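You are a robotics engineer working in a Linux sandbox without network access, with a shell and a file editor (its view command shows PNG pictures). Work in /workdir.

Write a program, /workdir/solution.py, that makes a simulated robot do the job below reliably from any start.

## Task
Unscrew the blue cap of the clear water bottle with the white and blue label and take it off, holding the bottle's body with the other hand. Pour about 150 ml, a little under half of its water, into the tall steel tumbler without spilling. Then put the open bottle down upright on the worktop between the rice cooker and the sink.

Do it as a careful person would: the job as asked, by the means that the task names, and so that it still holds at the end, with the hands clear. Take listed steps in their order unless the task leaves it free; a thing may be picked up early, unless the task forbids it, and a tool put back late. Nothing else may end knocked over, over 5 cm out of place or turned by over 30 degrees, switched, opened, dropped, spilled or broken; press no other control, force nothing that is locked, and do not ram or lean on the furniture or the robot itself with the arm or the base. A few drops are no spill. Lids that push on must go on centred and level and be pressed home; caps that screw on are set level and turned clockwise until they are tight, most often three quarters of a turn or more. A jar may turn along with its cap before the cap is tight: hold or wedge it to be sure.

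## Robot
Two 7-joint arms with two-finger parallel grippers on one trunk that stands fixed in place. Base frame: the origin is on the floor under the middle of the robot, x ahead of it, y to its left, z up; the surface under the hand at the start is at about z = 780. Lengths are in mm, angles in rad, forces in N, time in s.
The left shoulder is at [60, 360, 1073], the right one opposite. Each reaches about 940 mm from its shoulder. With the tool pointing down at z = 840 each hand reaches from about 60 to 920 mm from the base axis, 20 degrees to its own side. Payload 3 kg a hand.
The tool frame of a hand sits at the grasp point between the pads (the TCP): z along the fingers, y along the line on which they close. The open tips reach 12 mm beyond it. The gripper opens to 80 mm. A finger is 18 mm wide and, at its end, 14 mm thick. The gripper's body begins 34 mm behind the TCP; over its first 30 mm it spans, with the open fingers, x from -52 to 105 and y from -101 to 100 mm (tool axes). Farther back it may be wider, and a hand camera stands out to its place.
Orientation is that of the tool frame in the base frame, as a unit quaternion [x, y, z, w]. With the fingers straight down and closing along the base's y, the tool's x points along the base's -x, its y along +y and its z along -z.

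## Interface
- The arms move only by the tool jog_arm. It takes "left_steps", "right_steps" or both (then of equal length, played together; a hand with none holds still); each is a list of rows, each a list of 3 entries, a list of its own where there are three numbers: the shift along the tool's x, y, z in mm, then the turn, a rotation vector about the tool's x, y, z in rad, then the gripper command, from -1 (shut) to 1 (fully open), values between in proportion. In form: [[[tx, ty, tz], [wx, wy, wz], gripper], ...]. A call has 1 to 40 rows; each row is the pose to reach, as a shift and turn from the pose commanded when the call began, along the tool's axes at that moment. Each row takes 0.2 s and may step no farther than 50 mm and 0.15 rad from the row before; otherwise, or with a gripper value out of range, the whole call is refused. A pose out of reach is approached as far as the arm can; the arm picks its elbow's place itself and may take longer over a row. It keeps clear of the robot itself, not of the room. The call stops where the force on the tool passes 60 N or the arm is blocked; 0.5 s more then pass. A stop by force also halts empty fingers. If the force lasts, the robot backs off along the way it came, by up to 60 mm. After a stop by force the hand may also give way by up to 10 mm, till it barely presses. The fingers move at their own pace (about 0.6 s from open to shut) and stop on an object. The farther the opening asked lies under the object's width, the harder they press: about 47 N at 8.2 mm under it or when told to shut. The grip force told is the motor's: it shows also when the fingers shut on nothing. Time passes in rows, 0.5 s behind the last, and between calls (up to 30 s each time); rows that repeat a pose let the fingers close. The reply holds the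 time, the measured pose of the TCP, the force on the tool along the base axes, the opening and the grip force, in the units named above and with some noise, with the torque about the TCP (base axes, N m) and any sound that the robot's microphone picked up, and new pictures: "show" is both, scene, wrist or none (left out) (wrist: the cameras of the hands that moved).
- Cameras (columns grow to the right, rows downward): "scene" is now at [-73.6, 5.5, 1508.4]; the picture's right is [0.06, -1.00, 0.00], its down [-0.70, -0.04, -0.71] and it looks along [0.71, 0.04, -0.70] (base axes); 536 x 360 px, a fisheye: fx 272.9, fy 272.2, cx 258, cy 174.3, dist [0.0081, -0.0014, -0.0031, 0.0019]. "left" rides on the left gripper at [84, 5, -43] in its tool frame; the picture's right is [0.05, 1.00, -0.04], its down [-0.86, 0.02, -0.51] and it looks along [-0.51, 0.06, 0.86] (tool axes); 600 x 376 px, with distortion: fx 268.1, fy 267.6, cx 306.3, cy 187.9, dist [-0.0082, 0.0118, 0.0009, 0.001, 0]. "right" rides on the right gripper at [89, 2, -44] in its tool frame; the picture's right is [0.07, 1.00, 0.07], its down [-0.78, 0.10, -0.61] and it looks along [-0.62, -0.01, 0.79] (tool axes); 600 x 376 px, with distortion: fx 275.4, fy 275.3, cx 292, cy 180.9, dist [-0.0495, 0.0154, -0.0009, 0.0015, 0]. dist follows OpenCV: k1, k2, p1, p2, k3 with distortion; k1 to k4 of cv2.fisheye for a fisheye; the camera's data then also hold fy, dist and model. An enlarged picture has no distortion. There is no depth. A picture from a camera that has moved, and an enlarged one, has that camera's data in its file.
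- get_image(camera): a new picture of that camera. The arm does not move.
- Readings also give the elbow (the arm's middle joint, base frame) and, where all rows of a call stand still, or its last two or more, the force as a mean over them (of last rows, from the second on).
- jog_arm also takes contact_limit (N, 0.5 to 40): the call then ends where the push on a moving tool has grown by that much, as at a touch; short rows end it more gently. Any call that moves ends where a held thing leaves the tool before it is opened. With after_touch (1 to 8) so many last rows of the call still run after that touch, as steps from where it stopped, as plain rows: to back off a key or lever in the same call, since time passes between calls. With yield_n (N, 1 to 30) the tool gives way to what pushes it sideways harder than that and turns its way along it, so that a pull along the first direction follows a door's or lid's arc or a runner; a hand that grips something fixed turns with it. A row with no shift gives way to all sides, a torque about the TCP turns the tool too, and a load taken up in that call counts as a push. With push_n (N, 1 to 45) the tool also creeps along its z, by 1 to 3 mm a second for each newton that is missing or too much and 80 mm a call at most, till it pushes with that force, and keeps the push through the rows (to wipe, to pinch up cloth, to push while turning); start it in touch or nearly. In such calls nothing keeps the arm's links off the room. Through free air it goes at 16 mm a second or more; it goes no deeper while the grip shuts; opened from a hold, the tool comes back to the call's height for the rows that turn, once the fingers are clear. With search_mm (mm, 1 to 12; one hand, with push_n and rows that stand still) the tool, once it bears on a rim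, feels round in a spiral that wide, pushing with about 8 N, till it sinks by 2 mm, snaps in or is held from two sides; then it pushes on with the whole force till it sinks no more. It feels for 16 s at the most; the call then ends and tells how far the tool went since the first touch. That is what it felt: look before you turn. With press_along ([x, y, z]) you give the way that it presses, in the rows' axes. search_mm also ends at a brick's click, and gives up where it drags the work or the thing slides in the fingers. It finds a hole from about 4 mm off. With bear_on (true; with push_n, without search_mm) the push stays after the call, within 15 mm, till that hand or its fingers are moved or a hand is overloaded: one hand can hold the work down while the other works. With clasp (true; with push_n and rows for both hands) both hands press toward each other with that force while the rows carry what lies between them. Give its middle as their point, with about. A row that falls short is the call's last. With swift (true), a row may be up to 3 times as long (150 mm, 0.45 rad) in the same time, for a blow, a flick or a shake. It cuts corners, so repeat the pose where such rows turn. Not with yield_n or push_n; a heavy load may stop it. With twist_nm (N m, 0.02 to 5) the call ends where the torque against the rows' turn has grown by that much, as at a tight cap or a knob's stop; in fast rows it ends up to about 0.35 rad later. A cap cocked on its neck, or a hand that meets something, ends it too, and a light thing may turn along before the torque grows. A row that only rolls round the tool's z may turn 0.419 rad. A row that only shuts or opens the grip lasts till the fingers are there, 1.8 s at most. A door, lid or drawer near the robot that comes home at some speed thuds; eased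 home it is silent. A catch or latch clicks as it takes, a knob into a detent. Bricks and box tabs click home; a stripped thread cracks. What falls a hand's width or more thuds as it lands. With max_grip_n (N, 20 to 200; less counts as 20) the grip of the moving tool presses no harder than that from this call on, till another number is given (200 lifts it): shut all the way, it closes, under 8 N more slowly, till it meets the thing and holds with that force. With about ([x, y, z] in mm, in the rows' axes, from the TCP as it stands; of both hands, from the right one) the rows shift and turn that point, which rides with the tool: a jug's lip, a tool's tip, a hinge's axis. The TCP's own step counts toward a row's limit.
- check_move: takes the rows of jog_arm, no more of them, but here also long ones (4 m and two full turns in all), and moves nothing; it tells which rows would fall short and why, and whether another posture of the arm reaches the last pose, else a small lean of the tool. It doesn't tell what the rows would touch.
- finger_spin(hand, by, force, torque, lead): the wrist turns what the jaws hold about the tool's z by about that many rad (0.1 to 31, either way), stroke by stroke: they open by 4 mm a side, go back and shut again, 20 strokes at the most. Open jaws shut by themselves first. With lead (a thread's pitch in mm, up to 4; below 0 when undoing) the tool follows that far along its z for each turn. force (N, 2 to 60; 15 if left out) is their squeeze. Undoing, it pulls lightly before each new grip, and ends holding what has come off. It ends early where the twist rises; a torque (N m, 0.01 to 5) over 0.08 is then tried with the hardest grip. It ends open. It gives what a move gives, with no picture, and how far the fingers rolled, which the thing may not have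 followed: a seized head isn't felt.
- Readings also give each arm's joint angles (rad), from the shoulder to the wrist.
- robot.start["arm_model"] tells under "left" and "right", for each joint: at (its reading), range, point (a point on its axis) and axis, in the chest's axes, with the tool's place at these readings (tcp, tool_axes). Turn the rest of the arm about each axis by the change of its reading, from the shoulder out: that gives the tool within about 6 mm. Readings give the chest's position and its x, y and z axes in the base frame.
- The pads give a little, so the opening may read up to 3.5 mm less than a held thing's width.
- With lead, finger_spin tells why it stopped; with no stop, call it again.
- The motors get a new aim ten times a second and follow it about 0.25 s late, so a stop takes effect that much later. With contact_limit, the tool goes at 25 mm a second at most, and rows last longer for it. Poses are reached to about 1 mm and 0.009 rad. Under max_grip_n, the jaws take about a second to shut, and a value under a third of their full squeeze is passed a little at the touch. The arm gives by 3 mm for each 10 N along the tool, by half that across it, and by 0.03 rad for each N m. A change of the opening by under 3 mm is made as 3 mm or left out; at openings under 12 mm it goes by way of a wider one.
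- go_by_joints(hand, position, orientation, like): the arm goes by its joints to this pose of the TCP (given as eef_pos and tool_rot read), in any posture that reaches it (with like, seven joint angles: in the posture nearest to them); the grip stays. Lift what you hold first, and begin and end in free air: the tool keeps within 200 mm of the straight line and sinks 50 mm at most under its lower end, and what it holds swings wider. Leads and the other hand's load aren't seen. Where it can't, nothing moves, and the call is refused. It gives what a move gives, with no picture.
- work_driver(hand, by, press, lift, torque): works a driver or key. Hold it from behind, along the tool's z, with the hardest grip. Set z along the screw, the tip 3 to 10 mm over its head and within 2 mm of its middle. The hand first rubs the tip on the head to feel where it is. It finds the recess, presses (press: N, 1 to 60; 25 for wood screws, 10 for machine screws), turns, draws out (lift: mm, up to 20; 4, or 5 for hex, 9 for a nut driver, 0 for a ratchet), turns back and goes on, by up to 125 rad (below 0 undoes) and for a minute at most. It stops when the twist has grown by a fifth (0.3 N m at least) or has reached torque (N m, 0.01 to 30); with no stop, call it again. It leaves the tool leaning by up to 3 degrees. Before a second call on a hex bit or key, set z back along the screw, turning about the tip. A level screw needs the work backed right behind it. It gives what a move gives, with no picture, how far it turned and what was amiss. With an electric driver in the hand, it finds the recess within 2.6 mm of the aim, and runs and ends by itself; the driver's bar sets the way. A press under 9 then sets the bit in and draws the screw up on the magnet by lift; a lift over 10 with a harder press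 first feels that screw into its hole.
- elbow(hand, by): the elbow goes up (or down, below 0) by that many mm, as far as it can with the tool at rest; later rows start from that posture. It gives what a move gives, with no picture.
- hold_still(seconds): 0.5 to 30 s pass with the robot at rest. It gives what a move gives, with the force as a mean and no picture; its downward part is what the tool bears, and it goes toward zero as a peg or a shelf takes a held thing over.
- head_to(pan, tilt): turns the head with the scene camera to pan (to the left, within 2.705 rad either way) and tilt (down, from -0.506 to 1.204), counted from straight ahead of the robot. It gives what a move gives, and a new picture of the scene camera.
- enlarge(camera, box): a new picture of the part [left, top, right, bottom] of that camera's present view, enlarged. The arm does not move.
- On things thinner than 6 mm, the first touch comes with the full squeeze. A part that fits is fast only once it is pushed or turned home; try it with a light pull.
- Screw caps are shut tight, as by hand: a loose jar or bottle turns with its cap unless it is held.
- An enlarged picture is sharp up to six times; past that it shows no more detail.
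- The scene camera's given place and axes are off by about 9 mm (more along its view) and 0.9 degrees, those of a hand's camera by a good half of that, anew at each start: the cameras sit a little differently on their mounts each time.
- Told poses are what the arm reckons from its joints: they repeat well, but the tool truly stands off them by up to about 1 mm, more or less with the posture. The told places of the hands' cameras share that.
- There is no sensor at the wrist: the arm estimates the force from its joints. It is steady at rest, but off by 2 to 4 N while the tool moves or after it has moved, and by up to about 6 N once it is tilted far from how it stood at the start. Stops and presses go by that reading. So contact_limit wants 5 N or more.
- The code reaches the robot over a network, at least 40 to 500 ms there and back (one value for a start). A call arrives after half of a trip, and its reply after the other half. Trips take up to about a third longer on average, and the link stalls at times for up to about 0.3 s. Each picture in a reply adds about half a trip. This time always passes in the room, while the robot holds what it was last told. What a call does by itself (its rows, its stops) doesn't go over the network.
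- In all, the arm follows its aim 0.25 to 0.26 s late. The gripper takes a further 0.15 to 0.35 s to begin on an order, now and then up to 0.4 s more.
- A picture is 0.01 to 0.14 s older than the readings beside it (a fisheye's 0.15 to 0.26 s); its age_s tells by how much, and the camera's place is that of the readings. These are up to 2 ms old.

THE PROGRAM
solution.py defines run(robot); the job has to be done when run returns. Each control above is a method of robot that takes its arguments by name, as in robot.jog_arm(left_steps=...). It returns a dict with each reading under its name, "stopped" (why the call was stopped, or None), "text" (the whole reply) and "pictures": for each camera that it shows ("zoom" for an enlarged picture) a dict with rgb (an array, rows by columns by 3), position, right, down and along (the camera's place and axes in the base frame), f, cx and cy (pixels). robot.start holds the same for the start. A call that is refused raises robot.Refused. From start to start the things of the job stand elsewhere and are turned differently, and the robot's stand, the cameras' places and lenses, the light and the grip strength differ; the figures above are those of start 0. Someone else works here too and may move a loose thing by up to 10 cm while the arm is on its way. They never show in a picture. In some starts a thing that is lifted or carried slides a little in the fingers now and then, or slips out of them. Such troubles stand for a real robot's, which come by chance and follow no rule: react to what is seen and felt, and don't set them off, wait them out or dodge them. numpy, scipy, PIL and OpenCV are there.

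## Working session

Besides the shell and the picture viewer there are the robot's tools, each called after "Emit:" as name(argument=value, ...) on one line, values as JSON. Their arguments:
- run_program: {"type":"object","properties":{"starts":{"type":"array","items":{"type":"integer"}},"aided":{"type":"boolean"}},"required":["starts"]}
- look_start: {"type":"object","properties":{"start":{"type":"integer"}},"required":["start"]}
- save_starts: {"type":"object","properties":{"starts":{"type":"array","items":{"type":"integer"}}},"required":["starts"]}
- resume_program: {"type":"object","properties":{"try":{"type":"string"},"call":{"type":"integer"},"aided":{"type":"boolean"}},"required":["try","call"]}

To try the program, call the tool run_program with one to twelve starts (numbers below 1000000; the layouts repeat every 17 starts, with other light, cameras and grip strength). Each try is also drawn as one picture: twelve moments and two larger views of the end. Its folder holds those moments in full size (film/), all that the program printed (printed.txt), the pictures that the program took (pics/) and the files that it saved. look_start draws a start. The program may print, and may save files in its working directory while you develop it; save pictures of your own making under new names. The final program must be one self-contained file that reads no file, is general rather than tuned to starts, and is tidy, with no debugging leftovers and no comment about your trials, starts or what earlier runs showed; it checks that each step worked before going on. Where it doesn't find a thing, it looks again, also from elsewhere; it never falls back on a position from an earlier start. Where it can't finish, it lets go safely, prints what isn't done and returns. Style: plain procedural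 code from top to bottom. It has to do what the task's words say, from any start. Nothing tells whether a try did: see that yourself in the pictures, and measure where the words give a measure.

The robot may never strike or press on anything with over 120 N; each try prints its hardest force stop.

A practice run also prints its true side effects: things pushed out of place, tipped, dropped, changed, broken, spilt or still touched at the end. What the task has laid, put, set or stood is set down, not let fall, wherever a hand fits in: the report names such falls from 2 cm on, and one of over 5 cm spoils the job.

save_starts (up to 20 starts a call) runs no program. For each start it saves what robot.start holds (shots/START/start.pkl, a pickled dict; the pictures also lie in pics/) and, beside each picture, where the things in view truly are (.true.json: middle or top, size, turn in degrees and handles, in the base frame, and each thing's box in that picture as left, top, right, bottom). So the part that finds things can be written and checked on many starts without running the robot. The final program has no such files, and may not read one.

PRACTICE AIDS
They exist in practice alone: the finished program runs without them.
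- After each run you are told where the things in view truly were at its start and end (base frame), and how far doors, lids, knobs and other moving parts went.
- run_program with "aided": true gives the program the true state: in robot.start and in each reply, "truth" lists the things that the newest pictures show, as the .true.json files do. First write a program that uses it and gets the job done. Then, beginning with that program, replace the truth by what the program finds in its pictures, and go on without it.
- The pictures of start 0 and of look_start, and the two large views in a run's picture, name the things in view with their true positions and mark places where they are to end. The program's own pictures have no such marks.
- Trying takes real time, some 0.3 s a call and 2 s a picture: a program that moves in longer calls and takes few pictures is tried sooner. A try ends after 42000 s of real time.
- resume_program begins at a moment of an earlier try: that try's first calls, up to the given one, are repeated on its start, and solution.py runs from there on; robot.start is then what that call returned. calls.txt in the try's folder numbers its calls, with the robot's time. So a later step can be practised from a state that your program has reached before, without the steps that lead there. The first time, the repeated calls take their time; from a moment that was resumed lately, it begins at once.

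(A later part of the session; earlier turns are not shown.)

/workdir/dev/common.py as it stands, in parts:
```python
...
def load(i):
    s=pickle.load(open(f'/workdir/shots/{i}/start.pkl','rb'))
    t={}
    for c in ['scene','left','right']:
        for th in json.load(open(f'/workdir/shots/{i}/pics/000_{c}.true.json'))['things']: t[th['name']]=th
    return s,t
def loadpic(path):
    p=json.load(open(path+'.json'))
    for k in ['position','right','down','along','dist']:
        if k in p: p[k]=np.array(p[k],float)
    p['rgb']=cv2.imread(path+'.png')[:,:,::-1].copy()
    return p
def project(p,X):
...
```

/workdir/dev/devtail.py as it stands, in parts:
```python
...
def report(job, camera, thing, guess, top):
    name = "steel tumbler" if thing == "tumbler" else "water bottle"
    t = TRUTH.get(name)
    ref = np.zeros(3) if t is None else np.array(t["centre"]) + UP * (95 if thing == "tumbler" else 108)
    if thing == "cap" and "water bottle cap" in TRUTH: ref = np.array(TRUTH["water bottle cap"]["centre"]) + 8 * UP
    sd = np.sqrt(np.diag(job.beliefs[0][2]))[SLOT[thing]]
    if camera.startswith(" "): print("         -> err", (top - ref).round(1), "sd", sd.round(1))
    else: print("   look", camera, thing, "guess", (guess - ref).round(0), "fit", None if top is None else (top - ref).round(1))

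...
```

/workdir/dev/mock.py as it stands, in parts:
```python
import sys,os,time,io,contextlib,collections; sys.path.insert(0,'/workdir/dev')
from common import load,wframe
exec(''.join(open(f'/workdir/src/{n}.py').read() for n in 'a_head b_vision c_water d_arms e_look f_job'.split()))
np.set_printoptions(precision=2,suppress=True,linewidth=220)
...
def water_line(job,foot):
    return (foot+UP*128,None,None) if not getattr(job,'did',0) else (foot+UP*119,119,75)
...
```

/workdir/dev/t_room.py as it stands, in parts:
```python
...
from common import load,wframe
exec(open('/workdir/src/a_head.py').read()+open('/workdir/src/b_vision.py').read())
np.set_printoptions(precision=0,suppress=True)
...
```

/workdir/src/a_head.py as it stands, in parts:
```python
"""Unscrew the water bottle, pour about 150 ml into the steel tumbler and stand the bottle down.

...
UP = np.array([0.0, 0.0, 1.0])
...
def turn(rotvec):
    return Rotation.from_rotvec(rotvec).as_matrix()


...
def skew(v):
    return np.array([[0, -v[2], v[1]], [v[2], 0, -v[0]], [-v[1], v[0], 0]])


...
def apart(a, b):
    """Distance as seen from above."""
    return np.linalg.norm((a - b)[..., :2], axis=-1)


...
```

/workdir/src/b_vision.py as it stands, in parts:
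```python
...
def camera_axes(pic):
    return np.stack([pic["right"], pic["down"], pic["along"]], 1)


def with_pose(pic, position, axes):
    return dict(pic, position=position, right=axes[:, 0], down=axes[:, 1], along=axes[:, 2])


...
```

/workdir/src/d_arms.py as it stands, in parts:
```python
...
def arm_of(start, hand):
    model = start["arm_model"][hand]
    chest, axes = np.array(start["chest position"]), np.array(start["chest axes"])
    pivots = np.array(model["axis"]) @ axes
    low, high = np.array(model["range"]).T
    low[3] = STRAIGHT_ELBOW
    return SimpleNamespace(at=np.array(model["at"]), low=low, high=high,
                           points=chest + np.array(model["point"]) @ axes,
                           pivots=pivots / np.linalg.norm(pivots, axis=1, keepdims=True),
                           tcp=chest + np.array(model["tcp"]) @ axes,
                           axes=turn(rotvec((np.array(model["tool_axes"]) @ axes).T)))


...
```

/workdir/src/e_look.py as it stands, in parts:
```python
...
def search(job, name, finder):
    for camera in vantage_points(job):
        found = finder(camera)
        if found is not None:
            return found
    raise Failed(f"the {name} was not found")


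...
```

View /workdir/pics/m.png

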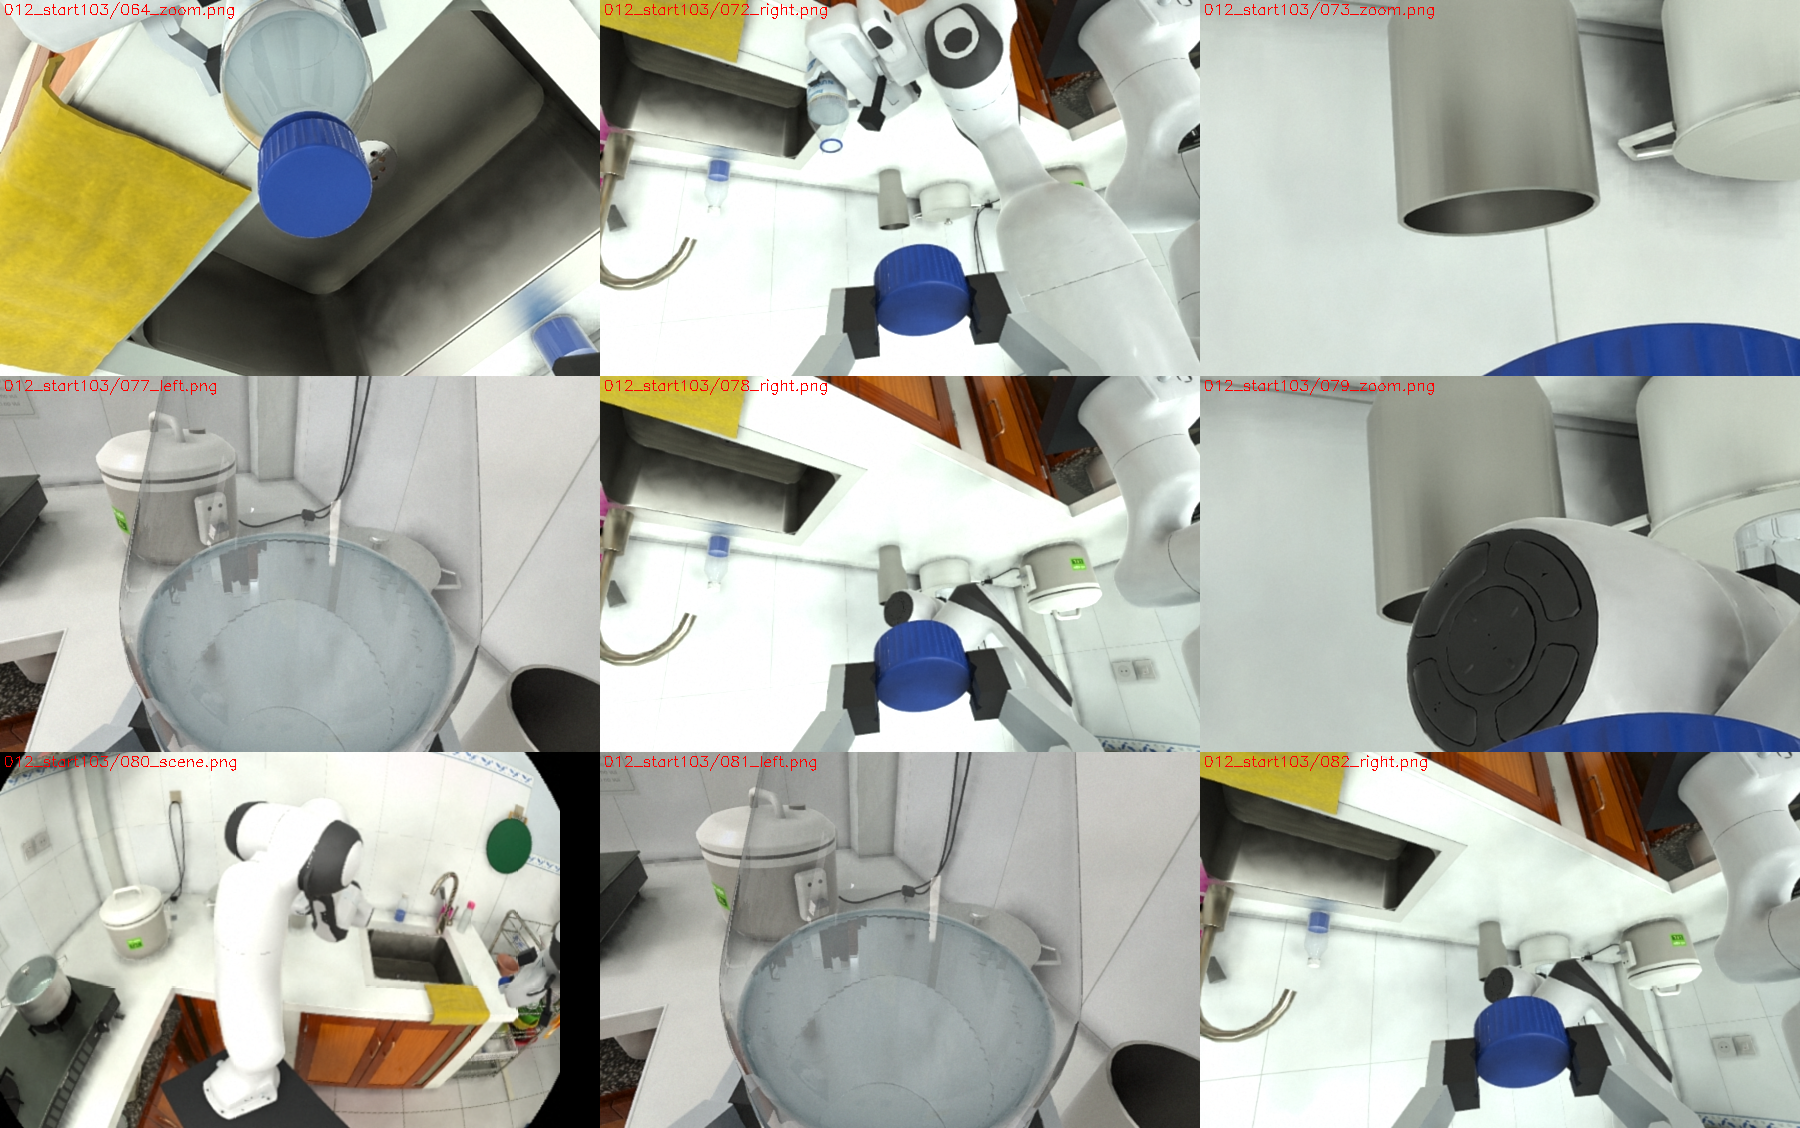

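```bash
cd /workdir; cat > dev/calib.py <<'E'
import sys,glob,pickle
exec(open('/workdir/src/a_head.py').read())
np.set_printoptions(precision=3,suppress=True,linewidth=200)
files=sorted(sum([glob.glob(f'/workdir/runs/{p}*/meas.pkl') for p in sys.argv[1:]],[]))
things=['cap','ring','tumbler']; cams=['scene','left','right']; G=9
N=G+18*len(files); A=[];b=[];meta=[]
for i,f in enumerate(files):
    for m in pickle.load(open(f,'rb')):
        T=m['truth']; th=m['thing']
        ref=np.array(T['steel tumbler']['centre'])+95*UP if th=='tumbler' else np.array(T['water bottle cap']['centre'])+8*UP if th=='cap' else np.array(T['water bottle']['centre'])+108*UP
        ray=m['top']-m['position']; H=np.hstack([-m['axes'],skew(ray)@m['axes']]); told=m['top']+H@m['slot']
        r=np.zeros((3,N)); k=G+18*i+6*cams.index(m['camera']); r[:,k:k+6]=H
        r[:,things.index(th)+(3 if m['camera']=='scene' else 0)]=ray; r[2,6+things.index(th)]=1
        W=np.linalg.inv(np.linalg.cholesky((0.7+np.linalg.norm(ray)/1000)**2*np.eye(3)+(0.04 if m['camera']=='scene' else 0.012)**2*np.outer(ray,ray)))
        A.append(W@r); b.append(W@(told-ref)); meta.append((f.split('/')[-2],m['camera'],th,ray,r,told-ref))
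pr=np.r_[[1]*6,[2]*3,np.tile(np.r_[7,7,12,[.013]*3,([4,4,6.5]+[.007]*3)*2],len(files))]
M=np.vstack(A+[np.diag(1/pr)]); x=np.linalg.lstsq(M,np.r_[np.concatenate(b),np.zeros(N)],rcond=None)[0]; sd=np.sqrt(np.diag(np.linalg.inv(M.T@M)))
print('scale hand',x[:3],sd[:3],'scene',x[3:6],'dz',x[6:9],sd[6:9])
c=x[G:].reshape(-1,3,6); print('scene rms',np.sqrt((c[:,0]**2).mean(0)),'hand mean',c[:,1:].mean((0,1)),'rms',np.sqrt((c[:,1:]**2).mean((0,1))))
for th in things:
  for sc in (0,1):
    R=[(e-r@x,ray) for _,c,t,ray,r,e in meta if t==th and (c=='scene')==sc]
    if not R: continue
    al=np.array([e@ray/(ray@ray) for e,ray in R]); la=np.array([np.linalg.norm(e-ray*(e@ray)/(ray@ray)) for e,ray in R])
    print(th,'scene' if sc else 'hand',len(R),'range rms %.4f max %.4f lateral rms %.2f max %.2f'%(al.std(),np.abs(al).max(),np.sqrt((la**2).mean()),la.max()))
E
python3 dev/calib.py 012; grep -h "held \[" runs/012*/printed.txt; for d in runs/012*; do echo $d $(grep -c "not seen" $d/printed.txt) $(grep "not seen" $d/printed.txt | awk '{print $2"-"$3}' | tr '\n' ' '); grep finger_spin $d/printed.txt | sed 's/.* w /w /'; done
```

```text
scale hand [ 0.012  0.043 -0.023] [0.002 0.006 0.002] scene [ 0.017 -0.    -0.03 ] dz [-0.448 -1.332 -0.187] [0.304 0.591 0.37 ]
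scene rms [2.429 1.262 5.095 0.005 0.011 0.005] hand mean [-0.171  0.249 -0.674 -0.001  0.002  0.001] rms [2.985 2.193 5.369 0.004 0.005 0.004]
cap hand 81 range rms 0.0042 max 0.0110 lateral rms 0.54 max 1.38
cap scene 8 range rms 0.0074 max 0.0145 lateral rms 0.52 max 0.82
ring hand 6 range rms 0.0031 max 0.0064 lateral rms 0.48 max 0.69
tumbler hand 58 range rms 0.0053 max 0.0172 lateral rms 0.45 max 1.11
tumbler scene 8 range rms 0.0064 max 0.0123 lateral rms 0.68 max 0.90
   held [-80.7   0.    2.6] squint [0.  0.8 4.3] level 129.0 ml 358
   held [-80.6   0.    2.3] squint [0.  0.4 2.4] level 130.6 ml 362
   held [-79.6  -0.    3.2] squint [ 0.  -0.2  3.3] level 130.0 ml 361
   held [-79.9  -0.    2.8] squint [-0.   0.2  4.3] level 129.6 ml 359
   held [-80.   -0.    2.6] squint [0.  0.1 4.5] level 128.7 ml 357
   held [-80.1   0.    2.4] squint [ 0.  -0.5  4.6] level 129.9 ml 360
   held [-80.3  -0.    3. ] squint [-0.   0.6  2.2] level 131.8 ml 366
   held [-79.9   0.    2.4] squint [-0.  -0.8  2.2] level 130.1 ml 361
runs/012_start102 1 left-tumbler
w 31.5 27.1 ['fingers rolled: -7.156', 'strokes: 3', 'stopped: it has come off its thread and is still held']
runs/012_start103 14 right-cap right-tumbler left-tumbler left-tumbler left-tumbler right-cap right-cap right-tumbler scene-tumbler left-tumbler right-tumbler scene-tumbler scene-tumbler scene-tumbler
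w 31.5 21.4 ['fingers rolled: -7.679', 'strokes: 3', 'stopped: it has come off its thread and is still held']
runs/012_start104 3 right-tumbler right-tumbler right-tumbler
runs/012_start106 3 right-tumbler right-tumbler right-tumbler
w 31.9 21.8 ['fingers rolled: -7.679', 'strokes: 3', 'stopped: it has come off its thread and is still held']
runs/012_start107 1 right-tumbler
w 31.7 23.0 ['fingers rolled: -7.679', 'strokes: 3', 'stopped: it has come off its thread and is still held']
runs/012_start108 4 left-cap left-tumbler right-tumbler right-tumbler
w 32.0 20.5 ['fingers rolled: -7.679', 'strokes: 3', 'stopped: it has come off its thread and is still held']
runs/012_start109 5 left-cap left-tumbler right-tumbler right-tumbler right-tumbler
w 32.0 22.0 ['fingers rolled: -7.679', 'strokes: 3', 'stopped: it has come off its thread and is still held']
runs/012_start110 4 right-tumbler right-tumbler right-tumbler right-tumbler
w 31.8 22.4 ['fingers rolled: -7.679', 'strokes: 3', 'stopped: it has come off its thread and is still held']
```

```bash
cd /workdir; cat > dev/calib2.py <<'E'
import sys; sys.argv=['',"012"]; sys.path.insert(0,'/workdir/dev')
exec(open('/workdir/dev/calib.py').read())
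exec(''.join(open(f'/workdir/src/{n}.py').read() for n in 'b_vision c_water'.split()))
from common import loadpic
import re,os,io,contextlib
ims=[]
for i,f in enumerate(files):
    d=os.path.dirname(f); txt=open(d+'/printed.txt').read()
    hand=re.search(r'go_by_joints (\w+)',txt).group(1); sl=c[i,cams.index(hand)]
    foot=np.array(eval(re.search(r'TRUTH water bottle (\[.*?\])',txt).group(1)))-104*UP
    for p in sorted(glob.glob(d+f'/pics/*_{hand}.png')):
        pic=loadpic(p[:-4]); pic=with_pose(pic,pic['position']+camera_axes(pic)@sl[:3],camera_axes(pic)@turn(sl[3:]))
        if apart(pic['position'],foot)<70 and pic['position'][2]-foot[2]<200:
            with contextlib.redirect_stdout(io.StringIO()): w=water_line(pic,foot)[0]
            k=apart(foot,pic['position'])/apart(w,pic['position']); q=pic['position']+(w-pic['position'])*k
            print(d[-3:],'dist %.1f'%apart(foot,pic['position']),'radius %.2f level %.1f'%(30*k,q[2]-foot[2])); break
        last=pic
    # unwrap the side view
    hs=np.arange(215,-5,-.25); rs=np.arange(-40,40,.2)
    pic=last; D=apart(pic['position'],foot); t=(pic['position']-foot)*[1,1,0]/D; s=np.cross(UP,t)
    H,R=np.meshgrid(hs,rs,indexing='ij'); sn=np.abs(R)/D
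    P=foot+H[...,None]*UP+(R*np.sqrt(1-sn**2))[...,None]*s+(np.abs(R)*sn)[...,None]*t
    uv=project(pic,P).astype(np.float32); im=cv2.remap(pic['rgb'][:,:,::-1].copy(),uv[...,0],uv[...,1],cv2.INTER_CUBIC)
    for r in (-31,31): im[::8,int((r+40)*5)]=(0,0,255)
    for h in range(0,211,20): cv2.putText(im,str(h),(0,int((215-h)*4)+4),0,.4,(0,0,255))
    ims.append(im)
cv2.imwrite('/workdir/pics/m.png',np.hstack(ims[:4]))
E
python3 dev/calib2.py | tail -8
```

```text
102 dist 51.7 radius 30.03 level 131.5
103 dist 39.9 radius 29.55 level 131.3
104 dist 51.9 radius 29.46 level 132.0
106 dist 53.9 radius 29.50 level 131.2
107 dist 49.0 radius 29.30 level 131.0
108 dist 55.4 radius 29.46 level 132.2
109 dist 49.1 radius 29.68 level 132.5
110 dist 42.5 radius 29.69 level 131.4
```

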